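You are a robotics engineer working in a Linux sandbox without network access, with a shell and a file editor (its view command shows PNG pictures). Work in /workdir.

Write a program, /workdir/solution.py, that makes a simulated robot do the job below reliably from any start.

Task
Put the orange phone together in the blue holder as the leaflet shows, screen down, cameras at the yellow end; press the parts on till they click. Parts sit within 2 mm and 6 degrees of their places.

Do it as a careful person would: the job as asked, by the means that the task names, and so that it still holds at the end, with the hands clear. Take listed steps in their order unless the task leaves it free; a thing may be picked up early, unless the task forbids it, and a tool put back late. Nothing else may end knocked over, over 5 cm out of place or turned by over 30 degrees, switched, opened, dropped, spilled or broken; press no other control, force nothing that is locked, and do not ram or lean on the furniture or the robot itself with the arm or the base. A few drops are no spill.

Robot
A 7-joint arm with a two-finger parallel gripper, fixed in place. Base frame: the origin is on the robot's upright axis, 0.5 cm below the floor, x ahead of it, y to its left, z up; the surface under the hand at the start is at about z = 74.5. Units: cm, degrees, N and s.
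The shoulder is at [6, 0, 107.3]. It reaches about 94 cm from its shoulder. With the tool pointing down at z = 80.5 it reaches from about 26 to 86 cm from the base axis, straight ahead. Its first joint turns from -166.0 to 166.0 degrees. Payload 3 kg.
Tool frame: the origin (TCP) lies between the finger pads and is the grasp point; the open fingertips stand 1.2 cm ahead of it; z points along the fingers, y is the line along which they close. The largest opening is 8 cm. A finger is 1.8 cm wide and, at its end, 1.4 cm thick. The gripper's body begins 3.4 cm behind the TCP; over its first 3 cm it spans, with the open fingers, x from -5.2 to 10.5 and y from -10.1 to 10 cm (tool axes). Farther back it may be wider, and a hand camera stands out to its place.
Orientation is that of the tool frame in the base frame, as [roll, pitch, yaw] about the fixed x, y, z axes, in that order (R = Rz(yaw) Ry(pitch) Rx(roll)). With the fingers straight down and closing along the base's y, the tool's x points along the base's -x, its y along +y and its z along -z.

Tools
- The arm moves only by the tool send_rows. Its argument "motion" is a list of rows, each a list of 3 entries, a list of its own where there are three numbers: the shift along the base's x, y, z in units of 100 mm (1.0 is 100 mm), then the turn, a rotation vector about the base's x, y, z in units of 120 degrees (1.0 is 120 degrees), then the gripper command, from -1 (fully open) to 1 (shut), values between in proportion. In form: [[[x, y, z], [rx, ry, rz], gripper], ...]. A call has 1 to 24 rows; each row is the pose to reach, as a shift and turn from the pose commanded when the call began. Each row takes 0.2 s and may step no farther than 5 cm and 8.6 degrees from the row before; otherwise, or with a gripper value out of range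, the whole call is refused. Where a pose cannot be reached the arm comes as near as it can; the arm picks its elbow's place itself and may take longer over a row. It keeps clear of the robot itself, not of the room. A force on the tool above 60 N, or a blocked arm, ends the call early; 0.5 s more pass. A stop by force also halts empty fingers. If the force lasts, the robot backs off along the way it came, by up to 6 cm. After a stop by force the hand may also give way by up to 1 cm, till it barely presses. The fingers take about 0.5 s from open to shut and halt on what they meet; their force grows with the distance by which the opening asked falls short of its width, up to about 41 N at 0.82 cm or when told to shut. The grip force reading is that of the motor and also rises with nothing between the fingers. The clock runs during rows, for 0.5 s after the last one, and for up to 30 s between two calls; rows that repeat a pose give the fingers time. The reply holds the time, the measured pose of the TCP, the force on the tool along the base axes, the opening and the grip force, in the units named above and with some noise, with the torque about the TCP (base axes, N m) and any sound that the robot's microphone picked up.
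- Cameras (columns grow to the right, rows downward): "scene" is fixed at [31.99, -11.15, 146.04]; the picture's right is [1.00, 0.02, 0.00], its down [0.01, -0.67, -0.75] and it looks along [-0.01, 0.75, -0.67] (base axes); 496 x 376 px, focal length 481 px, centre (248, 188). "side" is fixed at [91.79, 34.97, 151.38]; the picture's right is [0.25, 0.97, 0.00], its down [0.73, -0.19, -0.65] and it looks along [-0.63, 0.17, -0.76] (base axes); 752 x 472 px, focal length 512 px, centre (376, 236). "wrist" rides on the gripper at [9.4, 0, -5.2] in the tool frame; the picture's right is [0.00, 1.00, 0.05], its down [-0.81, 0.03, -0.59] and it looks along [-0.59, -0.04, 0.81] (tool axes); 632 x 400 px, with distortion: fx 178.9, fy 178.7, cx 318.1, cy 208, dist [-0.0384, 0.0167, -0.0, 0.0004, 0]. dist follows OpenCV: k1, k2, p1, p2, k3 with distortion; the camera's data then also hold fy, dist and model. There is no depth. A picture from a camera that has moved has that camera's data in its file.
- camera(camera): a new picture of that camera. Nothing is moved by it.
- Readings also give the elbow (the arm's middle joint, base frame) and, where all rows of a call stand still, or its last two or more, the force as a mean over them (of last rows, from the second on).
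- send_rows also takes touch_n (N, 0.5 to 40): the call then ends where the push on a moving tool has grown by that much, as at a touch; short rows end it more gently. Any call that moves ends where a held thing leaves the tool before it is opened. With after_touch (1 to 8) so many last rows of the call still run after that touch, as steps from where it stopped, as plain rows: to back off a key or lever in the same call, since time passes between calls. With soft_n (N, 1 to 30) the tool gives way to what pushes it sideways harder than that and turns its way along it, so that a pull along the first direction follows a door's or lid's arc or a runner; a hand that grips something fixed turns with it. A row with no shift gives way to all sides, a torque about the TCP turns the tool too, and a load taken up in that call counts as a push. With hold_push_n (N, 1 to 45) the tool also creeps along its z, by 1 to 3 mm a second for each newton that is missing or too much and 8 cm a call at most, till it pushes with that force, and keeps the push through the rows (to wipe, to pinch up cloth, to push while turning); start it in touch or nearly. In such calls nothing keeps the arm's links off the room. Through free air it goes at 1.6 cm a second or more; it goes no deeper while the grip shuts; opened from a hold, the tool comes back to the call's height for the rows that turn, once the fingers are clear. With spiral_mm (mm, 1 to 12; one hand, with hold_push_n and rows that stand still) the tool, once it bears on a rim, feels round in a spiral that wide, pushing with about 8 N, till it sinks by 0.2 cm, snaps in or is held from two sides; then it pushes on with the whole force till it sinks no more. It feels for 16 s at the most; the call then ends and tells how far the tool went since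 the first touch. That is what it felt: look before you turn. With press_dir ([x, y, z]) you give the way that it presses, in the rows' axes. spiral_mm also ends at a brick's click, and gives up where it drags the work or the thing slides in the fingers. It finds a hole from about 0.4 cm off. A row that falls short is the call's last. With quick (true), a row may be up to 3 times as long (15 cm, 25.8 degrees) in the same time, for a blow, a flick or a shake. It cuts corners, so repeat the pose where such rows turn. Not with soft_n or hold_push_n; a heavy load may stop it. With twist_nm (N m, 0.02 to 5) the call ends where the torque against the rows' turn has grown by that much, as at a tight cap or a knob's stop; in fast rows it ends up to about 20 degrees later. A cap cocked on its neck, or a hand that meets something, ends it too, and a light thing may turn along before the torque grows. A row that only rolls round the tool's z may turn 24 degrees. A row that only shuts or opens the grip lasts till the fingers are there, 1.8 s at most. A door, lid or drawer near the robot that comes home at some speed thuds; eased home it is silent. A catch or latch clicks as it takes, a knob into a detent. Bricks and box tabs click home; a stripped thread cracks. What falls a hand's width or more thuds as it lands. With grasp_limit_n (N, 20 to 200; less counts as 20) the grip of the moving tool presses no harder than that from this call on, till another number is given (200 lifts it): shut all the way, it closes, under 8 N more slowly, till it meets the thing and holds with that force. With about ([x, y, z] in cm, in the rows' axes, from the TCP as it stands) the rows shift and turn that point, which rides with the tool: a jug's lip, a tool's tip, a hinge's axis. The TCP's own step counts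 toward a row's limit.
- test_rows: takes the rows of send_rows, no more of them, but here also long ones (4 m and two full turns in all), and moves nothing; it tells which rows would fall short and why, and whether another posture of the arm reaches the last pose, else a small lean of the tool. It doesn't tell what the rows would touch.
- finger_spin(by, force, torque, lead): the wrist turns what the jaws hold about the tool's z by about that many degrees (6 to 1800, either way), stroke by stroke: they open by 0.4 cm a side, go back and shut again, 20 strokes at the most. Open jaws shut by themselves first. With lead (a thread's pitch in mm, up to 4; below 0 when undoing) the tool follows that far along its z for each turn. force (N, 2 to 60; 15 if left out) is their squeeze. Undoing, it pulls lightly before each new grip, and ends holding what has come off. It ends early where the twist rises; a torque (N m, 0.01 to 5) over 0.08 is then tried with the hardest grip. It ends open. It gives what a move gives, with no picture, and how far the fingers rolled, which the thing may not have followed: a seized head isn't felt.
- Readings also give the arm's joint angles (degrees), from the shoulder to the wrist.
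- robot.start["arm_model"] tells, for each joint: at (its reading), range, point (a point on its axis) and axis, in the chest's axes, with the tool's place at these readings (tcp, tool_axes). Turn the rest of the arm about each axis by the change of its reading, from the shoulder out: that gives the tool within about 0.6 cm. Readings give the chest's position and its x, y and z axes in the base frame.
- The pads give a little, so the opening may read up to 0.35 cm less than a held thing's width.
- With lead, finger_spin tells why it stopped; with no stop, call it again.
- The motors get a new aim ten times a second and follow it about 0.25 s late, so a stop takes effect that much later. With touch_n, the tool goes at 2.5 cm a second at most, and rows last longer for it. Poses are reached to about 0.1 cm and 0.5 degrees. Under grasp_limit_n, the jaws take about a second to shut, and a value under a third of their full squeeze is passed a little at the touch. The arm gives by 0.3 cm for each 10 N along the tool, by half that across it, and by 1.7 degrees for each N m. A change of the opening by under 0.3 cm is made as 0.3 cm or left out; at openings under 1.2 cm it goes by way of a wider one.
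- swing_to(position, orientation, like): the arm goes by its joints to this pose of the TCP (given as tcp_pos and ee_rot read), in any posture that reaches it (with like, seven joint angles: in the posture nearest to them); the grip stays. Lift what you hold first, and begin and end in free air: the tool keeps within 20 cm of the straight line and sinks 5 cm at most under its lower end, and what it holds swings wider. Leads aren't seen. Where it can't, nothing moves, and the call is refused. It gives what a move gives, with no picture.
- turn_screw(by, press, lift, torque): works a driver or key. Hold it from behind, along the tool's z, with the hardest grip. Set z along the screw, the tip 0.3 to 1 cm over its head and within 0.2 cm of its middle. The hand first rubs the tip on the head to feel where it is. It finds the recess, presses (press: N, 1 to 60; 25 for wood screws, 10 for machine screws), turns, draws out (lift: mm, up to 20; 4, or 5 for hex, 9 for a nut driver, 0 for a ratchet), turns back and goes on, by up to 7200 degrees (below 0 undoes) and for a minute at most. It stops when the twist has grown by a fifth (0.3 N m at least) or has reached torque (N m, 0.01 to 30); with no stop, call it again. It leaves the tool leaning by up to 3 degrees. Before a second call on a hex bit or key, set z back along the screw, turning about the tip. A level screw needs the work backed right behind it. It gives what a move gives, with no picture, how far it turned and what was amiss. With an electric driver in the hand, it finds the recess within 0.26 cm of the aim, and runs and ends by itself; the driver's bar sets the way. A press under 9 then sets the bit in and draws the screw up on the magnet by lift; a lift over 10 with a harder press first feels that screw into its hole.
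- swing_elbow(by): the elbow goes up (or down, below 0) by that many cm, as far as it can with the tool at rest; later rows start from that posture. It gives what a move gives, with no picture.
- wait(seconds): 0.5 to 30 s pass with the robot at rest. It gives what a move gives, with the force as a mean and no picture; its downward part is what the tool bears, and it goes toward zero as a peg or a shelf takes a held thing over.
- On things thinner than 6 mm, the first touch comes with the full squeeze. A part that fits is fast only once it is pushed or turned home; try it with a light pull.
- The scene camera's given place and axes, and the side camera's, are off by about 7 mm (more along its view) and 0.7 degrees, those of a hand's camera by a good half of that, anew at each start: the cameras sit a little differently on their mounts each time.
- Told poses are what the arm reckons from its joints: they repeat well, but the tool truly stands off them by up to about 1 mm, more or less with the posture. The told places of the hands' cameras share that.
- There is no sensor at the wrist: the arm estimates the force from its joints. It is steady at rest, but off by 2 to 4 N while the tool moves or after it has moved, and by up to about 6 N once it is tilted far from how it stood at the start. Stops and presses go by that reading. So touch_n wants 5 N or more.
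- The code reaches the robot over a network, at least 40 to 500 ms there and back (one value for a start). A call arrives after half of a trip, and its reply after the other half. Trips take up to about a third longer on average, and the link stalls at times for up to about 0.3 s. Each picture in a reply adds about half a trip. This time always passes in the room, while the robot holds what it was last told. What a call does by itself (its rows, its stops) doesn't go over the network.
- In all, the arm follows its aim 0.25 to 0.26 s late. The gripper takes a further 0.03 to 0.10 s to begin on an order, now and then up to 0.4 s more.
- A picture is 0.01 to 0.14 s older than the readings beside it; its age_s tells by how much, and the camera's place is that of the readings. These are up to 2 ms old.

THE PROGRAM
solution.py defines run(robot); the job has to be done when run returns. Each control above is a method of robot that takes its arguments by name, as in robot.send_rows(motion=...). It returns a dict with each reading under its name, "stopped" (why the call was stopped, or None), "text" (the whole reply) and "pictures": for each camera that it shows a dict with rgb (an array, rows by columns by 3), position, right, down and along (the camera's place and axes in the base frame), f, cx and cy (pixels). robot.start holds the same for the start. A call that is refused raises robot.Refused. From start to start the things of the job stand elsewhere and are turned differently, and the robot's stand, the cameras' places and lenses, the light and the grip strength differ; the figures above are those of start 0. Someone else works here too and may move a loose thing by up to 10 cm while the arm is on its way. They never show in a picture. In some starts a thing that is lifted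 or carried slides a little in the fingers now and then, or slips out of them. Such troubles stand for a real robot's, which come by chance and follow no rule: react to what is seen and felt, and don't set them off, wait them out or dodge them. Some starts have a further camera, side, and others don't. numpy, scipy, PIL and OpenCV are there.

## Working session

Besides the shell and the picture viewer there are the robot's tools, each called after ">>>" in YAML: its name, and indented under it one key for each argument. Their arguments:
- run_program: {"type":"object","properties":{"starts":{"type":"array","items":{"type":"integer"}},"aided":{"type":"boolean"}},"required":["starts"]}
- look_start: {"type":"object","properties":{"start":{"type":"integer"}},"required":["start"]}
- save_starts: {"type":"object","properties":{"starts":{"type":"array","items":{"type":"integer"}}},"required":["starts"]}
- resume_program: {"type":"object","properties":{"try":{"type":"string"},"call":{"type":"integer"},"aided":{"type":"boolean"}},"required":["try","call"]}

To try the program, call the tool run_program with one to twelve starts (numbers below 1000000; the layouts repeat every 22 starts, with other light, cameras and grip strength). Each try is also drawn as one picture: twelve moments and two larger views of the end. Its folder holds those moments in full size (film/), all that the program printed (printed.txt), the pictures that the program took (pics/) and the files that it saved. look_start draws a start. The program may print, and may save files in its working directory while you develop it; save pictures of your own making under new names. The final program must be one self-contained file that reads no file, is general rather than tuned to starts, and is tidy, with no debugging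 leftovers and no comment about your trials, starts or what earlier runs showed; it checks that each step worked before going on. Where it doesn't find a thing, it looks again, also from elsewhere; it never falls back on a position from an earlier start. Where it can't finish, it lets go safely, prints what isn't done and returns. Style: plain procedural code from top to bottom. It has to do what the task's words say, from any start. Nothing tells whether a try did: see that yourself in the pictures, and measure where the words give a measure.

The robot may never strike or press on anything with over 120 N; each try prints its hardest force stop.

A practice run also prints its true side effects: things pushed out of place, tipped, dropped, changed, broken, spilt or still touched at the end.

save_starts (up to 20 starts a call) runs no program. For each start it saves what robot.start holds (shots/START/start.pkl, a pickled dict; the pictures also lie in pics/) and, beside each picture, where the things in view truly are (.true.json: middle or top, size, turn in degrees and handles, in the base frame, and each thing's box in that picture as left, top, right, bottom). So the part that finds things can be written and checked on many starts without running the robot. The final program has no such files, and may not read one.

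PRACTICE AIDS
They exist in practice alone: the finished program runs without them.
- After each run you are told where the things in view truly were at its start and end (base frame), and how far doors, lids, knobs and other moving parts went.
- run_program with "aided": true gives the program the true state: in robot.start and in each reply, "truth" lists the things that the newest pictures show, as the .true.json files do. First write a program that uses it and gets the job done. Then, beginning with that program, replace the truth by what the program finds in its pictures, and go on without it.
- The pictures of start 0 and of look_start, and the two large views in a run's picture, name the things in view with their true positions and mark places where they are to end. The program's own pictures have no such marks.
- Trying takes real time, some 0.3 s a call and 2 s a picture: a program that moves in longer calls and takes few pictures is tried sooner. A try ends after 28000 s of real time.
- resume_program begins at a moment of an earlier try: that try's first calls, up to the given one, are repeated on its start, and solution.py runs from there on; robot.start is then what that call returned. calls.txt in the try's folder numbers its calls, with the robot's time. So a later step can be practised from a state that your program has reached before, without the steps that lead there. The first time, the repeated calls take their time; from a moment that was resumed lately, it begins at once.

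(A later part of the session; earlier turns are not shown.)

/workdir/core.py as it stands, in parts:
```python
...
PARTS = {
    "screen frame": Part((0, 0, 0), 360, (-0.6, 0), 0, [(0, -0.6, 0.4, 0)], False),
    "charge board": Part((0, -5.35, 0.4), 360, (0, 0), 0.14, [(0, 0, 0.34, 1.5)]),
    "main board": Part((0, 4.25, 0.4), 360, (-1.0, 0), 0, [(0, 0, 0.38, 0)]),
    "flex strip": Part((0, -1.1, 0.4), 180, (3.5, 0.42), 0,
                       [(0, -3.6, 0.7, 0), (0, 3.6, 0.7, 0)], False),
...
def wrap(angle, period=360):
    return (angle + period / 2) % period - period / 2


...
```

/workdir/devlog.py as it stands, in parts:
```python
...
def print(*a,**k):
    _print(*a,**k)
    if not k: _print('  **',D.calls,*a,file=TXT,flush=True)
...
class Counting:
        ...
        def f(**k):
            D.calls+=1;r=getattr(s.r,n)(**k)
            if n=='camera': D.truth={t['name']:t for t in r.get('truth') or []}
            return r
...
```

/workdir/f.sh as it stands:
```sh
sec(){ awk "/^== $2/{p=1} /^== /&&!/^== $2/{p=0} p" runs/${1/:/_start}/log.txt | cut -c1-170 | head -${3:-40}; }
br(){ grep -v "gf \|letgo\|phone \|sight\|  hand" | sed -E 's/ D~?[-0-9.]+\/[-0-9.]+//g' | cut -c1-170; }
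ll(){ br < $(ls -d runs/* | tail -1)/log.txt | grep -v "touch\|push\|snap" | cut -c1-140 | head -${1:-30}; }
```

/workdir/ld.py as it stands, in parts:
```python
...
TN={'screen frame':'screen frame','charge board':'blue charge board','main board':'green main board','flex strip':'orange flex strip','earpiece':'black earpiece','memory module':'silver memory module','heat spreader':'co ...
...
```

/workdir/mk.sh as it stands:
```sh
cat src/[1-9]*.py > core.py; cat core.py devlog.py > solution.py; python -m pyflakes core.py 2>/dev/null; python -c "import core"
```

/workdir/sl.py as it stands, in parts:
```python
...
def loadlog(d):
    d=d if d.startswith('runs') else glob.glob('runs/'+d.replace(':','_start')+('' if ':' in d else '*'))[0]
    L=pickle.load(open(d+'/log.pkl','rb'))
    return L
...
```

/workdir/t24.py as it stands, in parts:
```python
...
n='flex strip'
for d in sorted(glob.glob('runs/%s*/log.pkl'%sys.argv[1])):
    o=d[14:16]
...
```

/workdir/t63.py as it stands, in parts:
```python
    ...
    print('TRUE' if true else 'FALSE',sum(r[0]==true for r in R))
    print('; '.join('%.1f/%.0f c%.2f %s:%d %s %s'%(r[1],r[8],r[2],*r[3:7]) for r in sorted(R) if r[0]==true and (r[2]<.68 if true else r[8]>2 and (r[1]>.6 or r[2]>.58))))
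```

```bash
cd /workdir && sh mk.sh && cat sm.py fin.py
```

```text
import sys,glob,re
for d in sorted(glob.glob('runs/%s_*'%sys.argv[1]),key=lambda d:int(d.split('start')[1])):
    t=open(d+'/log.txt').read();p=open(d+'/printed.txt').read().strip().replace('; trying again','').split('\n')
    o=[]
    for l in p:
        if o and o[-1][0]==l: o[-1][1]+=1
        else: o.append([l,1])
    print(d[9:],'L%d'%(int(d.split('start')[1])%22),len(re.findall('^==',t,re.M)),re.findall(r's=([\d.]+)',t),' | '.join(l[:110]+(' x%d'%n if n>1 else '') for l,n in o)[:700])
# true misses of the mounted parts (last truth that shows each)
from sl import *
A={n:[] for n in PARTS}
for d in sorted(sum([glob.glob('runs/%s_*'%a) for a in sys.argv[1:]],[])):
    try: L=pickle.load(open(d+'/log.pkl','rb'))
    except Exception: continue
    for n in list(PARTS)[1:]:
        l=[l for l in L if n in l['mounted'] and TN[n] in l['truth'] and 'screen frame' in l['truth']]
        if not l: continue
        l=l[-1];t=l['truth'][TN[n]];f=l['truth']['screen frame']
        m=(np.subtract(t['centre'],f['centre'])@l['phone'][:3,:3]-l['scale']*np.array(PARTS[n].seat))[:2]*10
        z=10*(t['foot_top_z'][0]-f['foot_top_z'][0]-l['scale']*PARTS[n].seat[2])
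        e=[*m,z,wrap(t['yaw']-f['yaw'],PARTS[n].period),t['tilt']];A[n].append(e)
        if np.hypot(*m)>1.6 or abs(e[3])>3 or e[4]>2 or z>1.2: print(d[5:],n,np.round(e,1))
for n,a in A.items():
    if a: print(n.ljust(18),len(a),np.mean(a,0).round(1),np.std(a,0).round(1))
```

>>> run_program:
  starts: [4001,4002,4003,4004,4005,4006,4007,4008,4009]
  aided: true

```text
start 4001: the program ran to its end; ended at 1409 s after 951 calls; force stops 1, the hardest at 60 N; side effects: none; picture: runs/079_start4001/film.png
truly, at the start (base frame, cm): screen frame middle [55.0, 51.9, 76.0], turned -18.0 degrees; orange flex strip middle [54.8, 12.2, 76.0], turned -83.0 degrees; green main board middle [57.6, 19.9, 75.8], turned -44.0 degrees; blue charge board middle [49.6, 17.2, 75.9], turned 98.0 degrees; black earpiece middle [62.3, 8.8, 75.9], turned -85.0 degrees; silver memory module middle [64.0, 3.4, 75.8], turned 130.0 degrees; copper heat spreader middle [65.5, -1.1, 75.8], turned 90.0 degrees; large black camera middle [60.4, -3.3, 75.9], turned -49.0 degrees; small gold camera middle [58.5, 1.9, 75.9], turned -73.0 degrees; round vibration motor middle [57.0, 6.9, 75.9], turned -96.0 degrees; white loudspeaker middle [51.5, 5.5, 75.9], turned -73.0 degrees; yellow-edged battery middle [51.1, 60.4, 75.9], turned -39.0 degrees; charging coil middle [44.7, 54.0, 75.8], turned -37.0 degrees; orange back shell middle [41.1, 64.0, 75.9], turned 158.0 degrees; lens cover middle [53.0, 0.1, 75.8], turned 115.0 degrees; round fingerprint reader middle [54.8, -5.0, 75.8], turned -72.0 degrees
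truly, at the end (base frame, cm): screen frame middle [61.8, 35.3, 76.5], turned -75.0 degrees; orange flex strip middle [60.8, 35.1, 76.8], turned -75.0 degrees; green main board middle [65.6, 36.4, 76.7], turned -75.0 degrees; blue charge board middle [57.0, 34.1, 76.8], turned -75.0 degrees; silver memory module middle [65.5, 35.0, 76.9], turned 106.0 degrees; copper heat spreader middle [64.9, 37.2, 76.9], turned 105.0 degrees; white loudspeaker middle [57.1, 32.7, 77.0], turned -75.0 degrees; yellow-edged battery middle [60.8, 35.1, 76.8], turned -75.0 degrees; charging coil middle [60.8, 35.1, 77.0], turned -75.0 degrees; orange back shell middle [61.8, 35.3, 76.9], turned -75.0 degrees; lens cover middle [66.5, 37.5, 77.6], turned 106.0 degrees; round fingerprint reader middle [64.0, 35.9, 77.5], turned -48.0 degrees; leaflet middle [82.7, 46.3, 88.2], turned -73.0 degrees; housing parts rest middle [47.8, 57.7, 75.2], turned -43.0 degrees; module rest middle [56.7, 7.6, 74.9], turned -73.0 degrees

start 4002: the program ran to its end; ended at 1703 s after 1066 calls; force stops 0; side effects: none; picture: runs/079_start4002/film.png
truly, at the start (base frame, cm): screen frame middle [14.2, 68.2, 76.0], turned 143.0 degrees; orange flex strip middle [38.1, 47.5, 75.8], turned -27.0 degrees; green main board middle [34.0, 55.2, 75.7], turned 5.0 degrees; blue charge board middle [29.8, 46.6, 75.8], turned 165.0 degrees; black earpiece middle [46.2, 49.9, 75.7], turned 158.0 degrees; silver memory module middle [51.8, 47.1, 75.7], turned 172.0 degrees; copper heat spreader middle [57.2, 44.2, 75.6], turned 144.0 degrees; large black camera middle [48.9, 41.7, 75.8], turned -34.0 degrees; small gold camera middle [43.6, 45.1, 75.8], turned 151.0 degrees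; round vibration motor middle [54.4, 39.2, 75.7], turned -27.0 degrees; white loudspeaker middle [40.4, 39.2, 75.7], turned 176.0 degrees; yellow-edged battery middle [6.9, 79.2, 75.9], turned -35.0 degrees; charging coil middle [0.5, 70.8, 75.8], turned 154.0 degrees; orange back shell middle [-6.3, 80.1, 76.0], turned -52.0 degrees; lens cover middle [46.7, 36.5, 75.7], turned 173.0 degrees; round fingerprint reader middle [51.7, 33.9, 75.7], turned -32.0 degrees
truly, at the end (base frame, cm): screen frame middle [26.1, 66.8, 76.7], turned -36.0 degrees; orange flex strip middle [25.4, 65.9, 77.0], turned -36.0 degrees; green main board middle [28.8, 70.5, 76.8], turned -36.0 degrees; blue charge board middle [22.7, 62.2, 77.0], turned -36.0 degrees; silver memory module middle [29.7, 69.2, 77.1], turned 144.0 degrees; copper heat spreader middle [27.5, 70.8, 77.1], turned 144.0 degrees; white loudspeaker middle [23.9, 61.0, 77.2], turned 145.0 degrees; yellow-edged battery middle [25.4, 65.9, 77.0], turned -36.0 degrees; charging coil middle [25.4, 65.9, 77.2], turned 144.0 degrees; orange back shell middle [26.1, 66.8, 77.1], turned -36.0 degrees; lens cover middle [28.7, 72.2, 77.9], turned 144.0 degrees; round fingerprint reader middle [27.7, 69.0, 77.9], turned -24.0 degrees; leaflet middle [43.5, 82.5, 86.7], turned -57.0 degrees; housing parts rest middle [4.0, 75.1, 75.2], turned -35.0 degrees; module rest middle [42.9, 45.0, 74.7], turned -27.0 degrees
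screen frame: it is not in the fingers
small camera: it is not in the fingers

start 4003: the program ran to its end; ended at 1494 s after 963 calls; force stops 0; side effects: none; picture: runs/079_start4003/film.png
truly, at the start (base frame, cm): screen frame middle [40.6, 56.5, 76.4], turned -43.0 degrees; orange flex strip middle [61.0, 28.7, 76.4], turned -60.0 degrees; green main board middle [62.0, 37.6, 76.2], turned 127.0 degrees; blue charge board middle [53.3, 32.0, 76.3], turned -83.0 degrees; black earpiece middle [68.9, 26.9, 76.3], turned 123.0 degrees; silver memory module middle [64.5, 10.2, 76.2], turned 39.0 degrees; copper heat spreader middle [74.7, 16.3, 76.2], turned 97.0 degrees; large black camera middle [70.0, 13.5, 76.3], turned -78.0 degrees; small gold camera middle [66.7, 18.6, 76.3], turned -60.0 degrees; round vibration motor middle [64.2, 23.8, 76.3], turned -69.0 degrees; white loudspeaker middle [58.9, 20.5, 76.3], turned -90.0 degrees; yellow-edged battery middle [44.5, 67.5, 76.3], turned -85.0 degrees; charging coil middle [35.4, 64.0, 76.2], turned -61.0 degrees; orange back shell middle [35.6, 75.5, 76.3], turned 109.0 degrees; lens cover middle [61.1, 15.5, 76.3], turned -44.0 degrees; round fingerprint reader middle [72.0, 21.6, 76.2], turned 137.0 degrees
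truly, at the end (base frame, cm): screen frame middle [57.5, 47.9, 77.0], turned -56.0 degrees; orange flex strip middle [56.5, 47.3, 77.4], turned -56.0 degrees; green main board middle [61.1, 50.3, 77.2], turned -56.0 degrees; blue charge board middle [52.9, 44.8, 77.3], turned -56.0 degrees; black earpiece middle [63.1, 49.6, 77.5], turned 123.0 degrees; silver memory module middle [61.5, 48.9, 77.5], turned 124.0 degrees; copper heat spreader middle [60.1, 51.0, 77.4], turned 123.0 degrees; large black camera middle [61.2, 52.5, 77.6], turned -56.0 degrees; small gold camera middle [62.1, 51.2, 77.6], turned -56.0 degrees; round vibration motor middle [51.8, 46.0, 77.5], turned -67.0 degrees; white loudspeaker middle [53.6, 43.4, 77.5], turned -56.0 degrees; yellow-edged battery middle [56.5, 47.3, 77.3], turned -57.0 degrees; charging coil middle [56.5, 47.3, 77.6], turned -56.0 degrees; orange back shell middle [57.5, 47.9, 77.5], turned -56.0 degrees; lens cover middle [61.6, 51.9, 78.2], turned -57.0 degrees; round fingerprint reader middle [59.6, 49.4, 78.2], turned 157.0 degrees

start 4004: the program ran to its end; ended at 1657 s after 994 calls; force stops 0; side effects: none; picture: runs/079_start4004/film.png
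truly, at the start (base frame, cm): screen frame middle [27.0, 75.8, 76.6], turned 157.0 degrees; orange flex strip middle [51.1, 50.2, 76.4], turned -69.0 degrees; green main board middle [53.8, 58.1, 76.2], turned 125.0 degrees; blue charge board middle [44.6, 54.4, 76.4], turned 123.0 degrees; black earpiece middle [58.2, 47.9, 76.3], turned -71.0 degrees; silver memory module middle [48.0, 43.3, 76.2], turned 104.0 degrees; copper heat spreader middle [62.0, 37.6, 76.2], turned 129.0 degrees; large black camera middle [55.1, 40.1, 76.4], turned -81.0 degrees; small gold camera middle [52.8, 45.0, 76.4], turned 104.0 degrees; round vibration motor middle [56.9, 35.4, 76.3], turned -69.0 degrees; white loudspeaker middle [60.6, 42.1, 76.3], turned -63.0 degrees; yellow-edged battery middle [16.3, 82.6, 76.5], turned 158.0 degrees; charging coil middle [13.9, 73.4, 76.4], turned -13.0 degrees; orange back shell middle [5.0, 79.5, 76.6], turned 176.0 degrees; lens cover middle [49.6, 37.8, 76.3], turned 98.0 degrees; round fingerprint reader middle [51.5, 33.2, 76.3], turned -69.0 degrees
truly, at the end (base frame, cm): screen frame middle [36.2, 66.1, 77.3], turned -37.0 degrees; orange flex strip middle [35.5, 65.1, 77.6], turned -37.0 degrees; green main board middle [38.9, 69.7, 77.4], turned -37.0 degrees; blue charge board middle [32.8, 61.5, 77.5], turned -37.0 degrees; silver memory module middle [39.7, 68.3, 77.7], turned 143.0 degrees; copper heat spreader middle [37.6, 69.9, 77.7], turned 143.0 degrees; white loudspeaker middle [33.9, 60.3, 77.8], turned -36.0 degrees; yellow-edged battery middle [35.5, 65.1, 77.6], turned -37.0 degrees; charging coil middle [35.5, 65.1, 77.8], turned -37.0 degrees; orange back shell middle [36.2, 66.1, 77.7], turned -36.0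 degrees; lens cover middle [38.8, 71.3, 78.5], turned 144.0 degrees; round fingerprint reader middle [37.7, 68.2, 78.4], turned -48.0 degrees; leaflet middle [54.2, 86.3, 87.2], turned -43.0 degrees; housing parts rest middle [15.7, 78.1, 75.8], turned -15.0 degrees; module rest middle [52.9, 45.8, 75.3], turned -69.0 degrees

start 4005: the program ran to its end; ended at 1688 s after 1019 calls; force stops 0; side effects: none; picture: runs/079_start4005/film.png
truly, at the start (base frame, cm): screen frame middle [64.8, 5.9, 75.2], turned -82.0 degrees; orange flex strip middle [51.4, 39.6, 75.1], turned 99.0 degrees; green main board middle [47.6, 32.5, 75.0], turned -108.0 degrees; blue charge board middle [57.1, 34.7, 75.1], turned 101.0 degrees; black earpiece middle [44.8, 43.7, 75.0], turned 99.0 degrees; silver memory module middle [43.9, 48.9, 75.0], turned 99.0 degrees; copper heat spreader middle [43.1, 53.9, 74.9], turned -81.0 degrees; large black camera middle [54.8, 56.2, 75.1], turned 111.0 degrees; small gold camera middle [49.7, 49.9, 75.1], turned 99.0 degrees; round vibration motor middle [48.8, 55.1, 75.0], turned 99.0 degrees; white loudspeaker middle [56.4, 45.6, 75.0], turned 99.0 degrees; yellow-edged battery middle [62.0, -6.1, 75.1], turned 98.0 degrees; charging coil middle [71.3, -5.4, 75.0], turned -71.0 degrees; orange back shell middle [67.3, -15.5, 75.2], turned -79.0 degrees; lens cover middle [55.5, 51.4, 75.0], turned 116.0 degrees; round fingerprint reader middle [50.7, 44.7, 75.0], turned -75.0 degrees
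truly, at the end (base frame, cm): screen frame middle [65.3, 21.8, 75.8], turned -89.0 degrees; orange flex strip middle [64.2, 21.8, 76.2], turned 91.0 degrees; green main board middle [69.6, 21.9, 76.0], turned -89.0 degrees; blue charge board middle [59.9, 21.7, 76.1], turned -89.0 degrees; black earpiece middle [70.9, 20.3, 76.3], turned 91.0 degrees; silver memory module middle [69.1, 20.5, 76.3], turned 91.0 degrees; copper heat spreader middle [69.1, 23.0, 76.2], turned -89.0 degrees; large black camera middle [70.8, 23.6, 76.4], turned 91.0 degrees; small gold camera middle [70.8, 22.1, 76.4], turned 91.0 degrees; round vibration motor middle [59.6, 23.3, 76.3], turned -168.0 degrees; white loudspeaker middle [59.7, 20.2, 76.3], turned 92.0 degrees; yellow-edged battery middle [64.2, 21.8, 76.2], turned -89.0 degrees; charging coil middle [64.2, 21.8, 76.4], turned -89.0 degrees; orange back shell middle [65.3, 21.8, 76.3], turned -89.0 degrees; lens cover middle [70.8, 23.0, 77.0], turned 92.0 degrees; round fingerprint reader middle [67.8, 21.9, 77.0], turned -111.0 degrees
vibration motor: it is not in the fingers

start 4006: the program ran to its end; ended at 1472 s after 1019 calls; force stops 0; side effects: none; picture: runs/079_start4006/film.png
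truly, at the start (base frame, cm): screen frame middle [67.1, 11.6, 76.4], turned -86.0 degrees; orange flex strip middle [56.3, 44.4, 76.4], turned 80.0 degrees; green main board middle [50.0, 38.5, 76.2], turned 74.0 degrees; blue charge board middle [59.3, 37.5, 76.3], turned -74.0 degrees; black earpiece middle [51.7, 51.1, 76.2], turned 80.0 degrees; silver memory module middle [52.7, 56.9, 76.2], turned 80.0 degrees; copper heat spreader middle [54.3, 62.9, 76.1], turned -104.0 degrees; large black camera middle [57.3, 50.1, 76.3], turned 80.0 degrees; small gold camera middle [58.4, 55.9, 76.3], turned 80.0 degrees; round vibration motor middle [59.5, 61.7, 76.2], turned 80.0 degrees; white loudspeaker middle [63.0, 49.0, 76.3], turned 80.0 degrees; yellow-edged battery middle [67.3, -1.3, 76.3], turned -101.0 degrees; charging coil middle [77.2, 2.1, 76.2], turned 141.0 degrees; orange back shell middle [73.9, -11.1, 76.4], turned -57.0 degrees; lens cover middle [63.6, 54.9, 76.2], turned 69.0 degrees; round fingerprint reader middle [65.0, 60.9, 76.2], turned 64.0 degrees
truly, at the end (base frame, cm): screen frame middle [70.0, 28.6, 77.1], turned -76.0 degrees; orange flex strip middle [68.9, 28.4, 77.4], turned 104.0 degrees; green main board middle [74.4, 29.7, 77.2], turned -76.0 degrees; blue charge board middle [64.5, 27.3, 77.3], turned -76.0 degrees; silver memory module middle [74.3, 28.1, 77.5], turned 104.0 degrees; copper heat spreader middle [73.6, 30.7, 77.5], turned -77.0 degrees; large black camera middle [75.2, 31.8, 77.6], turned 14.0 degrees; white loudspeaker middle [64.7, 25.6, 77.6], turned 104.0 degrees; yellow-edged battery middle [68.9, 28.4, 77.4], turned -77.0 degrees; charging coil middle [68.9, 28.4, 77.6], turned 103.0 degrees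; orange back shell middle [70.0, 28.6, 77.5], turned -76.0 degrees; lens cover middle [75.4, 31.0, 78.2], turned 105.0 degrees; round fingerprint reader middle [72.6, 29.3, 78.2], turned -27.0 degrees; leaflet middle [90.9, 39.7, 87.4], turned -69.0 degrees; module rest middle [57.3, 49.6, 75.1], turned 80.0 degrees; housing parts rest middle [72.1, 0.5, 75.6], turned 110.0 degrees
screen frame: it does not lie in its seat

start 4007: the program ran to its end; ended at 1763 s after 1067 calls; force stops 0; side effects: none; picture: runs/079_start4007/film.png
truly, at the start (base frame, cm): screen frame middle [30.6, 70.3, 75.3], turned -66.0 degrees; orange flex strip middle [62.1, 44.2, 75.5], turned 150.0 degrees; green main board middle [60.7, 52.3, 75.3], turned 120.0 degrees; blue charge board middle [54.6, 46.1, 75.4], turned -37.0 degrees; black earpiece middle [70.4, 44.2, 75.4], turned 138.0 degrees; silver memory module middle [74.5, 40.0, 75.3], turned -44.0 degrees; copper heat spreader middle [78.9, 35.8, 75.3], turned 118.0 degrees; large black camera middle [66.3, 40.1, 75.4], turned -46.0 degrees; small gold camera middle [70.2, 27.4, 75.4], turned -68.0 degrees; round vibration motor middle [74.5, 31.6, 75.4], turned -46.0 degrees; white loudspeaker middle [62.3, 36.5, 75.4], turned 135.0 degrees; yellow-edged battery middle [29.5, 79.3, 75.2], turned -59.0 degrees; charging coil middle [21.8, 74.7, 75.1], turned 118.0 degrees; orange back shell middle [20.1, 84.2, 75.3], turned 136.0 degrees; lens cover middle [66.0, 31.5, 75.4], turned -50.0 degrees; round fingerprint reader middle [70.4, 35.8, 75.3], turned -59.0 degrees
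truly, at the end (base frame, cm): screen frame middle [47.4, 60.6, 75.9], turned -51.0 degrees; orange flex strip middle [46.6, 60.0, 76.2], turned 129.0 degrees; green main board middle [50.5, 63.1, 76.0], turned -51.0 degrees; blue charge board middle [43.5, 57.5, 76.1], turned -51.0 degrees; copper heat spreader middle [49.5, 63.6, 76.2], turned 128.0 degrees; white loudspeaker middle [44.2, 56.3, 76.3], turned 129.0 degrees; yellow-edged battery middle [46.6, 60.0, 76.2], turned -51.0 degrees; charging coil middle [46.6, 60.0, 76.4], turned 129.0 degrees; orange back shell middle [47.4, 60.6, 76.3], turned -51.0 degrees; lens cover middle [50.8, 64.5, 76.9], turned -51.0 degrees; round fingerprint reader middle [49.2, 62.1, 76.9], turned -29.0 degrees; leaflet middle [65.2, 82.4, 85.7], turned -43.0 degrees; module rest middle [65.9, 40.5, 74.3], turned -46.0 degrees; housing parts rest middle [25.4, 77.2, 74.6], turned -59.0 degrees
re-pressed vibration motor 0 None
re-pressed battery 0 None

start 4008: the program ran to its end; ended at 4422 s after 2152 calls; force stops 1, the hardest at 60 N; side effects: none; picture: runs/079_start4008/film.png
truly, at the start (base frame, cm): screen frame middle [58.6, -2.4, 75.9], turned 82.0 degrees; orange flex strip middle [59.5, 31.1, 75.9], turned -105.0 degrees; green main board middle [53.7, 26.1, 75.7], turned 91.0 degrees; blue charge board middle [63.2, 24.5, 75.8], turned 82.0 degrees; copper heat spreader middle [57.0, 49.4, 75.7], turned 66.0 degrees; white loudspeaker middle [66.7, 36.0, 75.8], turned 99.0 degrees; yellow-edged battery middle [53.5, -11.4, 75.8], turned 60.0 degrees; charging coil middle [61.9, -12.1, 75.8], turned 87.0 degrees; orange back shell middle [54.5, -20.6, 75.9], turned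 81.0 degrees; lens cover middle [67.4, 41.2, 75.8], turned 98.0 degrees; module rest middle [60.6, 36.3, 74.8], turned 80.0 degrees
truly, at the end (base frame, cm): 
flex strip: it is not in the fingers
flex strip: it is not in the fingers
flex strip: it is not in the fingers
flex strip: it is not in the fingers
flex strip: the fingers met something beside it
flex strip: the fingers met something beside it
flex strip: it is not in the fingers
flex strip: it is not in the fingers
flex strip: it is not in the fingers
flex strip: it is not in the fingers
flex strip: it is not in the fingers
flex strip: it is not in the fingers
flex strip: it is not in the fingers
flex strip: it is not in the fingers
flex strip: it is not in the fingers
flex strip: it is not in the fingers
flex strip: it is not in the fingers
flex strip: it is not in the fingers
flex strip: it is not in the fingers
flex strip: it is not in the fingers
flex strip: it is not in the fingers
flex strip: it is not in the fingers
Not done: the flex strip could not be put in. Parts not in the phone: flex strip, battery, charging coil, back shell, fingerprint reader, lens cover.

start 4009: the program ran to its end; ended at 1491 s after 1035 calls; force stops 0; side effects: none; picture: runs/079_start4009/film.png
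truly, at the start (base frame, cm): screen frame middle [68.2, 10.4, 75.1], turned -99.0 degrees; orange flex strip middle [55.1, -18.6, 75.0], turned -72.0 degrees; green main board middle [57.8, -10.6, 74.8], turned -71.0 degrees; blue charge board middle [48.2, -13.7, 74.9], turned -82.0 degrees; black earpiece middle [62.9, -22.0, 74.9], turned 113.0 degrees; silver memory module middle [64.8, -27.6, 74.8], turned 98.0 degrees; copper heat spreader middle [66.2, -33.0, 74.8], turned -72.0 degrees; large black camera middle [60.6, -35.1, 74.9], turned 141.0 degrees; small gold camera middle [54.3, -36.4, 74.9], turned 124.0 degrees; round vibration motor middle [56.6, -23.7, 74.9], turned 84.0 degrees; white loudspeaker middle [51.1, -26.2, 74.9], turned -71.0 degrees; yellow-edged battery middle [73.6, 19.1, 75.0], turned -73.0 degrees; charging coil middle [65.0, 20.4, 74.9], turned 81.0 degrees; orange back shell middle [69.5, 30.2, 75.0], turned 68.0 degrees; lens cover middle [52.8, -31.0, 74.8], turned 102.0 degrees; round fingerprint reader middle [58.5, -29.6, 74.8], turned 91.0 degrees
truly, at the end (base frame, cm): screen frame middle [67.5, 0.5, 75.7], turned -101.0 degrees; orange flex strip middle [66.5, 0.7, 76.0], turned -101.0 degrees; green main board middle [71.6, -0.3, 75.8], turned -101.0 degrees; blue charge board middle [62.4, 1.4, 75.9], turned -101.0 degrees; silver memory module middle [70.9, -1.5, 76.1], turned 80.0 degrees; copper heat spreader middle [71.3, 0.9, 76.0], turned -100.0 degrees; white loudspeaker middle [61.9, 0.0, 76.1], turned -100.0 degrees; yellow-edged battery middle [66.5, 0.7, 76.0], turned -101.0 degrees; charging coil middle [66.5, 0.7, 76.2], turned 79.0 degrees; orange back shell middle [67.5, 0.5, 76.1], turned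 -101.0 degrees; lens cover middle [72.9, 0.4, 76.7], turned 79.0 degrees; round fingerprint reader middle [69.9, 0.0, 76.7], turned 116.0 degrees; leaflet middle [96.8, 5.0, 85.8], turned -101.0 degrees; housing parts rest middle [69.8, 20.0, 74.3], turned -99.0 degrees; module rest middle [56.7, -23.4, 73.9], turned -72.0 degrees
flex strip: it is not in the fingers
flex strip: it lies beside its seat
```

```bash
cd /workdir; python fin.py 079; . ./f.sh; grep "^==" runs/079_start4008/log.txt | tail -4; sec 079:4008 "flex" 150 | br | grep -v "loc.* U-\?0\.[0-3].* y-\?0\.[0-3]" | cut -c1-150 | head -50
```

```text
079_start4008 flex strip [-38.7  -2.6 -23.8  52.  158. ]
charge board       9 [-0.2 -0.  -0.2  0.   0. ] [0.5 0.3 0.4 0.  0. ]
main board         9 [ 0.2  0.1 -0.2  0.   0. ] [0.1 0.4 0.4 0.  0. ]
flex strip         9 [-4.4 -0.2 -2.9  5.7 17.6] [12.1  1.   7.4 16.4 49.7]
earpiece           9 [ 0.1 -0.2  0.1 -0.2  0. ] [0.3 0.3 0.2 1.3 0. ]
memory module      9 [ 0.1 -0.1  0.1  0.1  0. ] [0.4 0.3 0.2 0.3 0. ]
heat spreader      9 [ 0.2  0.3  0.1 -0.2  0. ] [0.3 0.4 0.2 0.6 0. ]
large camera       9 [ 0.5  0.   0.1 -0.1  0. ] [0.4 0.2 0.2 0.3 0. ]
small camera       9 [ 0.3 -0.1  0.1 -0.2  0. ] [0.3 0.4 0.2 0.6 0. ]
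loudspeaker        9 [-0.3  0.5  0.1  0.4  0. ] [0.6 0.4 0.2 0.5 0. ]
vibration motor    9 [0.  0.3 0.1 0.  0. ] [0.7 0.4 0.2 0.  0. ]
battery            8 [-0.1  0.  -0.3 -0.2  0. ] [0.5 0.5 0.4 0.4 0. ]
charging coil      8 [-0.1  0.  -0.2 -0.1  0. ] [0.5 0.5 0.5 0.3 0. ]
back shell         8 [ 0.  -0.  -0.3  0.1  0. ] [0.  0.  0.4 0.3 0. ]
fingerprint reader 8 [ 0.1 -0.2  0.1  0.   0. ] [0.3 0.5 0.5 0.  0. ]
== small camera call 513 t 990.9 q3 8.4
== loudspeaker call 560 t 1061.3 q3 11.6
== vibration motor call 604 t 1125.7 q3 6.5
== flex strip call 658 t 1209.3 q3 6.8
== flex strip call 280 t 636.8 q3 26.6
  loc 51  U1.16/0.92 y0.35/0.40 (59.53 31.12 75.53) 74.8 tilt 0   T[59.5, 31.1] -105/0 z[75.6, 76.3]
  take 296 off -0.4 0.4 0.3 open 1.08/1.04 lean 0 wrist -43
    ! 311 ['stopped in row 2: the force on the tool passed its limit at '] (69.25 11.72 78.19) 178.9
    FORCE passed its limit at 60 N (the readings are from after the st 1.54 ['mount', 'carry', 'let_go', 'set_opening', 'shift']
  touch 316 -0.3 lean 0
  push 321  12/-1:-0.3 22/-2:-0.4 26/0:-0.5 30/-2:-0.5 2/-2:-0.2
  touch 325 -0.2 lean 0
  push 331  10/-0:-0.1 17/1:-0.1 22/1:-0.3 27/-1:-0.3 30/0:-0.4 2/1:-0.1
  loc 53  U1.21/0.91 y0.12/0.09 (66.09 11.77 76.45) -91.4 tilt 0 miss 0.5 0.3 -1.5 -0.2  T[66.0, 11.7] -91/0 z[76.5, 77.2]
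== flex strip call 658 t 1209.3 q3 6.8
  loc 84  U0.46/0.49 y0.28/0.34 U~0.62/0.64 (65.55 15.26 76.26) -38.9 tilt 24   T[65.8, 15.6] 141/158 z[74.1, 77.4]
  loc 85  U0.42/0.49 y0.03/0.01 U~0.75/0.69 (65.47 15.19 76.29) -39.9 tilt 24   T[65.8, 15.6] 141/158 z[74.1, 77.4]
  take 681 off 0.6 0.0 0.3 open 0.00/1.04 lean 24 wrist 34
  ** 685 flex strip: it is not in the fingers
  loc 87  U0.45/0.46 y0.03/0.05 U~0.44/0.51 (66.01 15.85 76.08) -38.9 tilt 159   T[65.8, 15.6] 141/158 z[74.1, 77.4]
  loc 88  U0.41/0.44 y0.16/0.13 U~0.56/0.58 (65.96 15.73 76.00) -38.7 tilt 160   T[65.8, 15.6] 141/158 z[74.1, 77.4]
  loc 89  U0.46/0.48 y-0.04/-0.04 U~0.50/0.56 (66.00 15.82 76.09) -38.6 tilt 158   T[65.8, 15.6] 141/158 z[74.1, 77.4]
  loc 91  U0.47/0.47 y0.05/0.02 U~0.63/0.61 (65.75 15.47 76.05) -38.1 tilt 25   T[65.8, 15.6] 141/158 z[74.1, 77.4]
  loc 92  U0.45/0.51 y-0.03/-0.05 U~0.67/0.61 (65.48 15.21 76.27) -39.9 tilt 24   T[65.8, 15.6] 141/158 z[74.1, 77.4]
  take 726 off -0.6 -0.2 -0.3 open 0.00/1.13 lean 24 wrist 34
  ** 730 flex strip: it is not in the fingers
  loc 94  U0.45/0.46 y-0.00/-0.01 U~0.46/0.56 (65.99 15.79 76.09) -38.8 tilt 158   T[65.8, 15.6] 141/158 z[74.1, 77.4]
  loc 96  U0.48/0.50 y0.08/0.07 U~0.51/0.55 (66.02 15.80 76.07) -38.3 tilt 159   T[65.8, 15.6] 141/158 z[74.1, 77.4]
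  loc 98  U0.47/0.48 y0.15/0.13 U~0.58/0.59 (65.73 15.45 76.12) -39.3 tilt 24   T[65.8, 15.6] 141/158 z[74.1, 77.4]
  loc 99  U0.45/0.50 y0.01/-0.02 U~0.65/0.59 (65.48 15.20 76.28) -39.9 tilt 24   T[65.8, 15.6] 141/158 z[74.1, 77.4]
  take 773 off 0.1 0.4 0.0 open 0.00/1.13 lean 25 wrist 34
  ** 777 flex strip: it is not in the fingers
  loc 102  U0.45/0.47 y-0.14/-0.14 U~0.46/0.56 (66.06 15.86 76.07) -38.6 tilt 159   T[65.8, 15.6] 141/158 z[74.1, 77.4]
  loc 103  U0.43/0.46 y0.20/0.17 U~0.41/0.46 (66.01 15.81 76.09) -38.7 tilt 158   T[65.8, 15.6] 141/158 z[74.1, 77.4]
  loc 104  U0.44/0.47 y0.11/0.10 U~0.44/0.49 (65.94 15.76 76.01) -37.7 tilt 160   T[65.8, 15.6] 141/158 z[74.1, 77.4]
  loc 106  U0.48/0.48 y0.14/0.11 U~0.69/0.59 (65.68 15.36 75.97) -33.7 tilt 33   T[65.8, 15.6] 141/158 z[74.1, 77.4]
  loc 107  U0.45/0.47 y0.10/0.08 U~0.57/0.53 (66.00 15.79 76.08) -38.5 tilt 158   T[65.8, 15.6] 141/158 z[74.1, 77.4]
  loc 108  U0.44/0.46 y0.10/0.10 U~0.52/0.52 (65.96 15.72 75.95) -38.2 tilt 161   T[65.8, 15.6] 141/158 z[74.1, 77.4]
  loc 112  U0.44/0.45 y0.06/0.06 U~0.49/0.51 (65.56 15.26 76.24) -39.1 tilt 27   T[65.8, 15.6] 141/158 z[74.1, 77.4]
  loc 117  U0.40/0.46 y0.02/-0.01 U~0.59/0.55 (65.64 15.33 76.11) -40.5 tilt 26   T[65.8, 15.6] 141/158 z[74.1, 77.4]
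  loc 118  U0.40/0.47 y0.24/0.15 U~0.47/0.52 (66.02 15.82 76.06) -38.9 tilt 159   T[65.8, 15.6] 141/158 z[74.1, 77.4]
  loc 138  U0.44/0.49 y0.29/0.33 U~0.24/0.40 (53.35 -17.52 74.93) 79.3 tilt 0   T[65.8, 15.6] 141/158 z[74.1, 77.4]
  loc 139  U0.57/0.52 y0.18/0.15 U~0.25/0.43 (51.86 -17.71 76.71) 81.8 tilt 0   T[65.8, 15.6] 141/158 z[74.1, 77.4]
  loc 140  U0.50/0.53 y-0.07/-0.02 U~0.57/0.55 (57.07 -18.83 76.32) -98.7 tilt 7   T[65.8, 15.6] 141/158 z[74.1, 77.4]
  loc 142  U0.72/0.55 y0.25/0.23 U~0.28/0.40 (57.51 -18.79 76.41) 80.4 tilt 0   T[65.8, 15.6] 141/158 z[74.1, 77.4]
  loc 143  U0.74/0.59 y0.25/0.22 U~0.31/0.44 (57.42 -18.79 76.43) 80.2 tilt 0   T[65.8, 15.6] 141/158 z[74.1, 77.4]
  loc 144  U0.73/0.56 y0.08/0.13 U~0.63/0.52 (57.34 -18.79 76.41) 80.4 tilt 0   T[65.8, 15.6] 141/158 z[74.1, 77.4]
  loc 146  U0.43/0.48 y0.19/0.17 U~0.24/0.38 (60.44 -20.76 76.40) -9.0 tilt 0   T[65.8, 15.6] 141/158 z[74.1, 77.4]
  loc 147  U0.68/0.52 y0.38/0.35 U~0.50/0.50 (57.92 -18.91 76.11) 80.0 tilt 0   T[65.8, 15.6] 141/158 z[74.1, 77.4]
  loc 148  U0.71/0.56 y0.13/0.18 U~0.36/0.46 (57.32 -18.78 76.42) 79.9 tilt 0   T[65.8, 15.6] 141/158 z[74.1, 77.4]
  loc 150  U0.50/0.48 y0.30/0.27 U~0.14/0.31 (48.46 -19.17 76.14) -9.4 tilt 0   T[65.8, 15.6] 141/158 z[74.1, 77.4]
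  loc 151  U0.64/0.52 y0.22/0.23 U~0.30/0.44 (50.76 -19.18 76.40) -9.0 tilt 0   T[65.8, 15.6] 141/158 z[74.1, 77.4]
  loc 152  U0.64/0.54 y0.25/0.32 U~0.50/0.49 (51.49 -18.57 74.75) 81.1 tilt 0   T[65.8, 15.6] 141/158 z[74.1, 77.4]
  loc 156  U0.56/0.53 y0.24/0.23 U~0.24/0.39 (57.54 -18.76 76.30) 80.3 tilt 0   T[65.8, 15.6] 141/158 z[74.1, 77.4]
```

```bash
cd /workdir && cat > t68.py <<'E'
from sl import *
for d in sorted(glob.glob('runs/%s*'%sys.argv[1])):
    L=loadlog(d);o=[];p=None
    for i,l in enumerate(L):
        n='flex strip'
        if n in l['mounted'] and TN[n] in l['truth'] and 'screen frame' in l['truth'] and 'battery' not in l['mounted']:
            t=l['truth'][TN[n]];f=l['truth']['screen frame']
            m=(np.subtract(t['centre'],f['centre'])@l['phone'][:3,:3]-l['scale']*np.array(PARTS[n].seat))[:2]*10
            e=np.array([*m,wrap(t['yaw']-f['yaw'],180),t['tilt']])
            if p is None or np.abs(e-p).max()>1.3: o.append('%d %s %s'%(i,l['tag'],e.round(1)));p=e
    print(d[5:],' | '.join(o))
E
python t68.py 079; . ./f.sh; sed -n '/== flex strip call 280/,/== earpiece/p' runs/079_start4008/log.txt | cut -c1-220 | head -9; sed -n '/== loudspeaker/,/== flex/p' runs/079_start4008/log.txt | cut -c1-220
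```

```text
079_start4001 54 p earpiece [-0.6 -0.   0.   0. ]
079_start4002 58 p earpiece [1.1 0.2 0.  0. ] | 61 p memory module [-0.4  0.4  0.   0. ] | 64 p memory module [-0.6 -1.   0.   0. ] | 73 p small camera [-0.4  0.4  0.   0. ] | 89 p vibration motor [-0.6 -1.   0.   0. ] | 97 p battery [-0.4  0.4  0.   0. ]
079_start4003 54 p earpiece [ 0.8 -0.   0.   0. ] | 68 p large camera [-0.6 -0.3  0.   0. ] | 76 p loudspeaker [ 0.8 -0.   0.   0. ]
079_start4004 56 p earpiece [-1.  -0.3  0.   0. ] | 60 p memory module [ 0.4 -0.5  0.   0. ]
079_start4005 54 p earpiece [-0.2  0.2  0.   0. ]
079_start4006 55 p earpiece [1.3 0.  0.  0. ] | 61 p memory module [-0.7  0.5 -2.   4. ] | 62 p heat spreader [0.3 0.3 0.  0. ]
079_start4007 54 p earpiece [ 0.5 -0.4  0.   0. ]
079_start4008 54 p earpiece [0.2 0.4 0.  0. ] | 61 p memory module [-11.8  -0.8  20.  172. ] | 62 p heat spreader [-11.8  -0.8  21.  170. ] | 66 p large camera [-38.8  -1.2  49.  158. ] | 73 p loudspeaker [-38.8  -2.3  51.  158. ] | 80 p vibration motor [-38.6  -3.6  52.  158. ]
079_start4009 60 p earpiece [ 0.  -0.5  0.   0. ] | 63 p earpiece [-0.1  0.5 -5.   0. ] | 68 p heat spreader [ 0.8  0.7 -5.   5. ] | 75 p small camera [ 1.  -0.3 -2.   1. ] | 82 p loudspeaker [ 1.  -0.3 -1.   4. ] | 95 p battery [-0.9 -0.7  0.   0. ]
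== flex strip call 280 t 636.8 q3 26.6
  phone 50 0.2 -0.6 0.03 share 0.64
  loc 51  U1.16/0.92 D0.32/0.29 y0.35/0.40 (59.53 31.12 75.53) 74.8 tilt 0   T[59.5, 31.1] -105/0 z[75.6, 76.3]
  take 296 off -0.4 0.4 0.3 open 1.08/1.04 lean 0 wrist -43
  hand 52  | 0.82 y-0.2 r0.9 | 0.81 y-0.2 r0.7 (66.02 11.77 77.73) -91.1  T[65.9, 11.7] -91/0 z[77.8, 78.5]
  letgo 309 0.4 -0.3 -1.0 [0.0, -1.3, 2.6]
    ! 311 ['stopped in row 2: the force on the tool passed its limit at '] (69.25 11.72 78.19) 178.9
    FORCE passed its limit at 60 N (the readings are from after the st 1.54 ['mount', 'carry', 'let_go', 'set_opening', 'shift']
   gf [(1.08, 15.6), (1.54, 0.1), (1.47, 0.2), (1.47, 0.1)]
== loudspeaker call 560 t 1061.3 q3 11.6
  phone 73 0.7 0.5 0.24 share 0.56
  loc 74  U1.56/1.06 D0.21/0.18 x0.33/0.31 y0.19/0.16 (66.68 36.03 75.61) -81.2 tilt 0   T[66.7, 36.0] 99/0 z[75.6, 76.0]
  take 576 off 0.1 0.0 -1.0 open 1.44/1.51 lean 0 wrist -22
  hand 75  | 0.80 y0.5 r0.3 | 0.76 y0.3 r0.4 (61.73 10.34 78.09) -90.9  T[61.7, 10.3] 89/0 z[78.1, 78.6]
  letgo 584 -0.0 -0.1 1.9 [0.6, -1.5, 2.2]
   gf [(1.44, 18.5), (1.57, 0.1), (2.06, 0.0), (2.06, 0.1)]
  phone 76 -0.5 -0.0 -0.27 share 0.58
  seat loudspeaker: 1.58/0.90 -0.3 0.4 0.8 0.1 T -0.5 0.5 0.0 0
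    ! 595 ['heard: snap'] (61.61 10.02 78.47) 178.6
  touch 595 -0.4 lean 0
  push 603  10/-1:-0.7 19/1:-0.8 27/2:-0.9 40/-0:-0.7 44/-2:-0.7 47/-0:-0.8 52/-2:-0.9 2/-2:-0.1
== vibration motor call 604 t 1125.7 q3 6.5
  phone 77 -0.0 0.2 -0.36 share 0.60
  loc 78  U1.44/1.00 D0.42/0.40 x0.36/0.27 y0.34/0.21 (62.95 48.37 75.48) 0.0 tilt 0   T[62.9, 48.3] 91/0 z[75.6, 76.0]
  take 620 off -0.2 0.2 0.0 open 1.01/1.13 lean 0 wrist 5
  hand 79  | 0.40 y1.6 r0.5 | 0.75 y2.0 r0.6 (61.89 13.35 78.11) -91.7  T[61.8, 13.3] 44/0 z[78.2, 78.6]
  letgo 630 0.0 0.4 2.1 [-0.8, -1.8, 1.1]
   gf [(1.01, 23.4), (1.15, 0.1), (1.54, 0.1), (1.54, 0.0)]
  phone 80 0.1 -0.2 0.17 share 0.57
  seat vibration motor: 1.49/0.92 -0.1 0.4 0.3 -0.3 T -0.2 -0.3 0.0 0
    ! 641 ['heard: snap'] (61.68 13.68 78.44) 178.5
  touch 641 -0.1 lean 0
  push 649  10/-1:-0.5 19/-2:-1.0 26/0:-1.2 38/-3:-0.9 44/-0:-1.0 48/-0:-1.1 52/-2:-1.1 3/0:-0.4
  loc 81  U0.46/0.48 D0.31/0.28 y0.16/0.14 U~0.63/0.65 D~0.60/0.58 (65.55 15.25 76.28) -38.4 tilt 25   T[65.8, 15.6] 141/158 z[74.1, 77.4]
  loc 82  U0.44/0.51 D0.43/0.41 y0.20/0.13 U~0.73/0.66 D~0.62/0.59 (65.49 15.18 76.27) -39.2 tilt 24   T[65.8, 15.6] 141/158 z[74.1, 77.4]
== flex strip call 658 t 1209.3 q3 6.8
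```

```bash
cd /workdir && sed -n '/== earpiece/,/== large/p' runs/079_start4008/log.txt | cut -c1-200; echo; sed -n '/== memory/,/== heat/p' runs/079_start4006/log.txt | cut -c1-200; python sl.py 079:4008 58,61 079:4006 61; grep -n '"flex strip"' -A6 src/1_head.py;  grep -n '"memory module"' -A3 src/1_head.py; grep -n '"heat spreader"' -A2 src/1_head.py; grep -n '"earpiece"' -A2 src/1_head.py
```

```text
== earpiece call 336 t 718.3 q3 13.3
  phone 54 -0.1 -0.5 -0.01 share 0.67
  loc 55  U1.56/1.08 D0.00/-0.03 x0.39/0.36 y0.38/0.34 (54.79 37.94 75.61) 79.8 tilt 0   T[54.8, 37.9] 80/0 z[75.6, 76.0]
  take 352 off 0.1 0.1 0.4 open 1.33/1.42 lean 0 wrist -48
  hand 56  | 0.94 y0.5 r0.7 | 0.92 y0.7 r0.9 (72.15 10.09 77.75) -91.2  T[72.1, 10.1] 89/0 z[77.7, 78.1]
  letgo 359 -0.0 0.5 0.4 [-1.2, -0.9, 4.6]
   gf [(1.33, 18.1), (1.4, 0.1), (1.93, 0.0), (1.93, 0.1)]
  phone 57 0.5 0.7 0.12 share 0.62
  seat earpiece: 1.44/0.80 -0.4 0.1 0.8 -2.3 T -0.8 -0.4 -2.0 0
  touch 370 1.1 lean 0
    ! 372 ['heard: snap'] (72.22 10.08 78.42) 178.9
  push 374  9/-1:0.7 17/-2:-0.4 23/1:-0.9 1/-1:-0.2
== memory module call 375 t 781.1 q3 10.6
  phone 58 -0.1 -0.5 -0.08 share 0.63
  loc 59  U1.44/0.90 D0.26/0.24 x0.30/0.28 y0.26/0.22 (68.72 47.24 75.62) 83.0 tilt 0   T[68.7, 47.2] -97/0 z[75.6, 75.9]
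  take 391 off -0.6 0.2 -0.0 open 1.44/1.51 lean 0 wrist -44
  hand 60  | 0.86 y0.2 r-0.0 | 1.00 y0.3 r-0.2 (70.56 10.26 78.12) -91.1  T[70.5, 10.2] -91/0 z[78.1, 78.4]
  letgo 406 0.3 0.3 0.5 [-0.8, -0.8, 5.6]
   gf [(1.44, 15.7), (1.5, 0.0), (2.03, 0.1), (2.03, 0.1)]
  phone 61 0.0 0.1 -0.04 share 0.51
  seat memory module: 1.40/0.77 -0.1 -0.1 0.8 0.4 T -0.1 -0.2 0.0 0
  touch 417 0.8 lean 0
    ! 422 ['heard: snap'] (70.65 10.28 78.32) 178.9
  push 424  9/1:0.6 18/-1:0.3 24/1:0.3 32/0:-0.0 40/-1:-0.8 45/-3:-0.9 2/-0:0.5
== heat spreader call 425 t 856.7 q3 10.1
  phone 62 -0.9 -0.4 0.12 share 0.53
  loc 63  U1.02/0.91 x0.36/0.34 y0.42/0.34 (57.00 49.43 75.60) 66.0 tilt 0   T[57.0, 49.4] 66/0 z[75.6, 75.9]
  take 445 off -0.7 -0.0 0.4 open 2.17/2.27 lean 0 wrist -68
  hand 64  | 0.93 y0.3 r-1.5 | 0.83 y0.4 r-0.7 (70.58 12.87 78.16) -90.9  T[70.5, 12.8] 89/0 z[78.1, 78.4]
  letgo 453 0.2 0.3 3.8 [-1.1, -1.7, 0.7]
   gf [(2.17, 22.3), (2.27, 0.1), (2.87, 0.0), (2.87, 0.1)]
  phone 65 0.1 0.1 0.05 share 0.51
  seat heat spreader: 0.93/0.78 0.2 0.3 0.6 0.1 T -0.1 0.4 0.0 0
    ! 464 ['heard: snap'] (70.78 12.81 78.38) 178.7
  touch 464 0.5 lean 0
  push 472  6/0:-0.3 16/-0:-0.5 25/-2:-0.7 34/-1:-0.8 38/0:-0.9 42/0:-1.0 50/-1:-1.0 0/-0:0.4
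== large camera call 473 t 930.2 q3 10.0

== memory module call 405 t 679.9 q3 9.1
  phone 58 -0.4 -0.1 0.31 share 0.65
  loc 59  U1.47/0.91 D0.00/-0.02 x0.31/0.28 y0.26/0.22 (52.82 56.84 75.95) 79.3 tilt 0   T[52.7, 56.9] 80/0 z[76.0, 76.4]
  take 421 off 0.1 -0.6 0.2 open 1.56/1.70 lean 0 wrist -61
  hand 60  | 0.94 y0.1 r-0.0 | 1.00 y0.0 r-0.1 (74.18 28.16 78.55) -76.4  T[74.1, 28.2] 104/0 z[78.6, 79.0]
  letgo 432 -0.1 -0.3 1.0 [-0.6, -1.5, 8.3]
   gf [(1.59, 28.7), (1.68, 0.1), (2.19, 0.1), (2.19, 0.2)]
  phone 61 -0.0 -0.2 -0.26 share 0.59
  seat memory module: 1.47/0.75 -0.2 -0.2 0.9 0.2 T -0.1 -0.2 0.0 0
  touch 444 0.8 lean 0
    ! 450 ['heard: snap'] (74.30 28.13 78.87) -166.3
  push 452  9/-1:0.6 16/-1:0.4 23/-1:-0.1 30/1:-0.2 37/-1:-0.4 42/2:-0.6 44/0:-0.6 1/1:0.4
== heat spreader call 453 t 740.6 q3 4.2
79:    "flex strip": (
80-        Patch(0, 0, 1.1, 6.0, 0, 0.06, AMBER),
81-        *[Patch(0, y, 1.2, 0.53, 0, 0.72, STEEL, 0.3) for y in (-3.58, 3.58)],
82-        *[Patch(0, y, 1.1, 0.42, 0, 0.72, AMBER) for y in (-3.15, 3.15)]),
83-    "earpiece": (
84-        Patch(0, 0, 1.5, 0.9, 0, 0.42, BLACK, 0.42),
85-        Patch(0, 0, 1.22, 0.58, 0.24, 0.44, WHITE),
87:    "memory module": (
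88-        Patch(0, 0, 1.6, 1.4, 0, 0.36, STEEL, 0.36),
89-        *[Patch(x, y, 0.11, 0.3, 0, 0.36, BLACK) for x in (-0.4, 0, 0.4) for y in (-0.3, 0.3)]),
90-    "heat spreader": (
90:    "heat spreader": (
91-        Patch(0, 0, 2.4, 1.4, 0, 0.3, COPPER, 0.3),),
92-    "small camera": (
83:    "earpiece": (
84-        Patch(0, 0, 1.5, 0.9, 0, 0.42, BLACK, 0.42),
85-        Patch(0, 0, 1.22, 0.58, 0.24, 0.44, WHITE),
```

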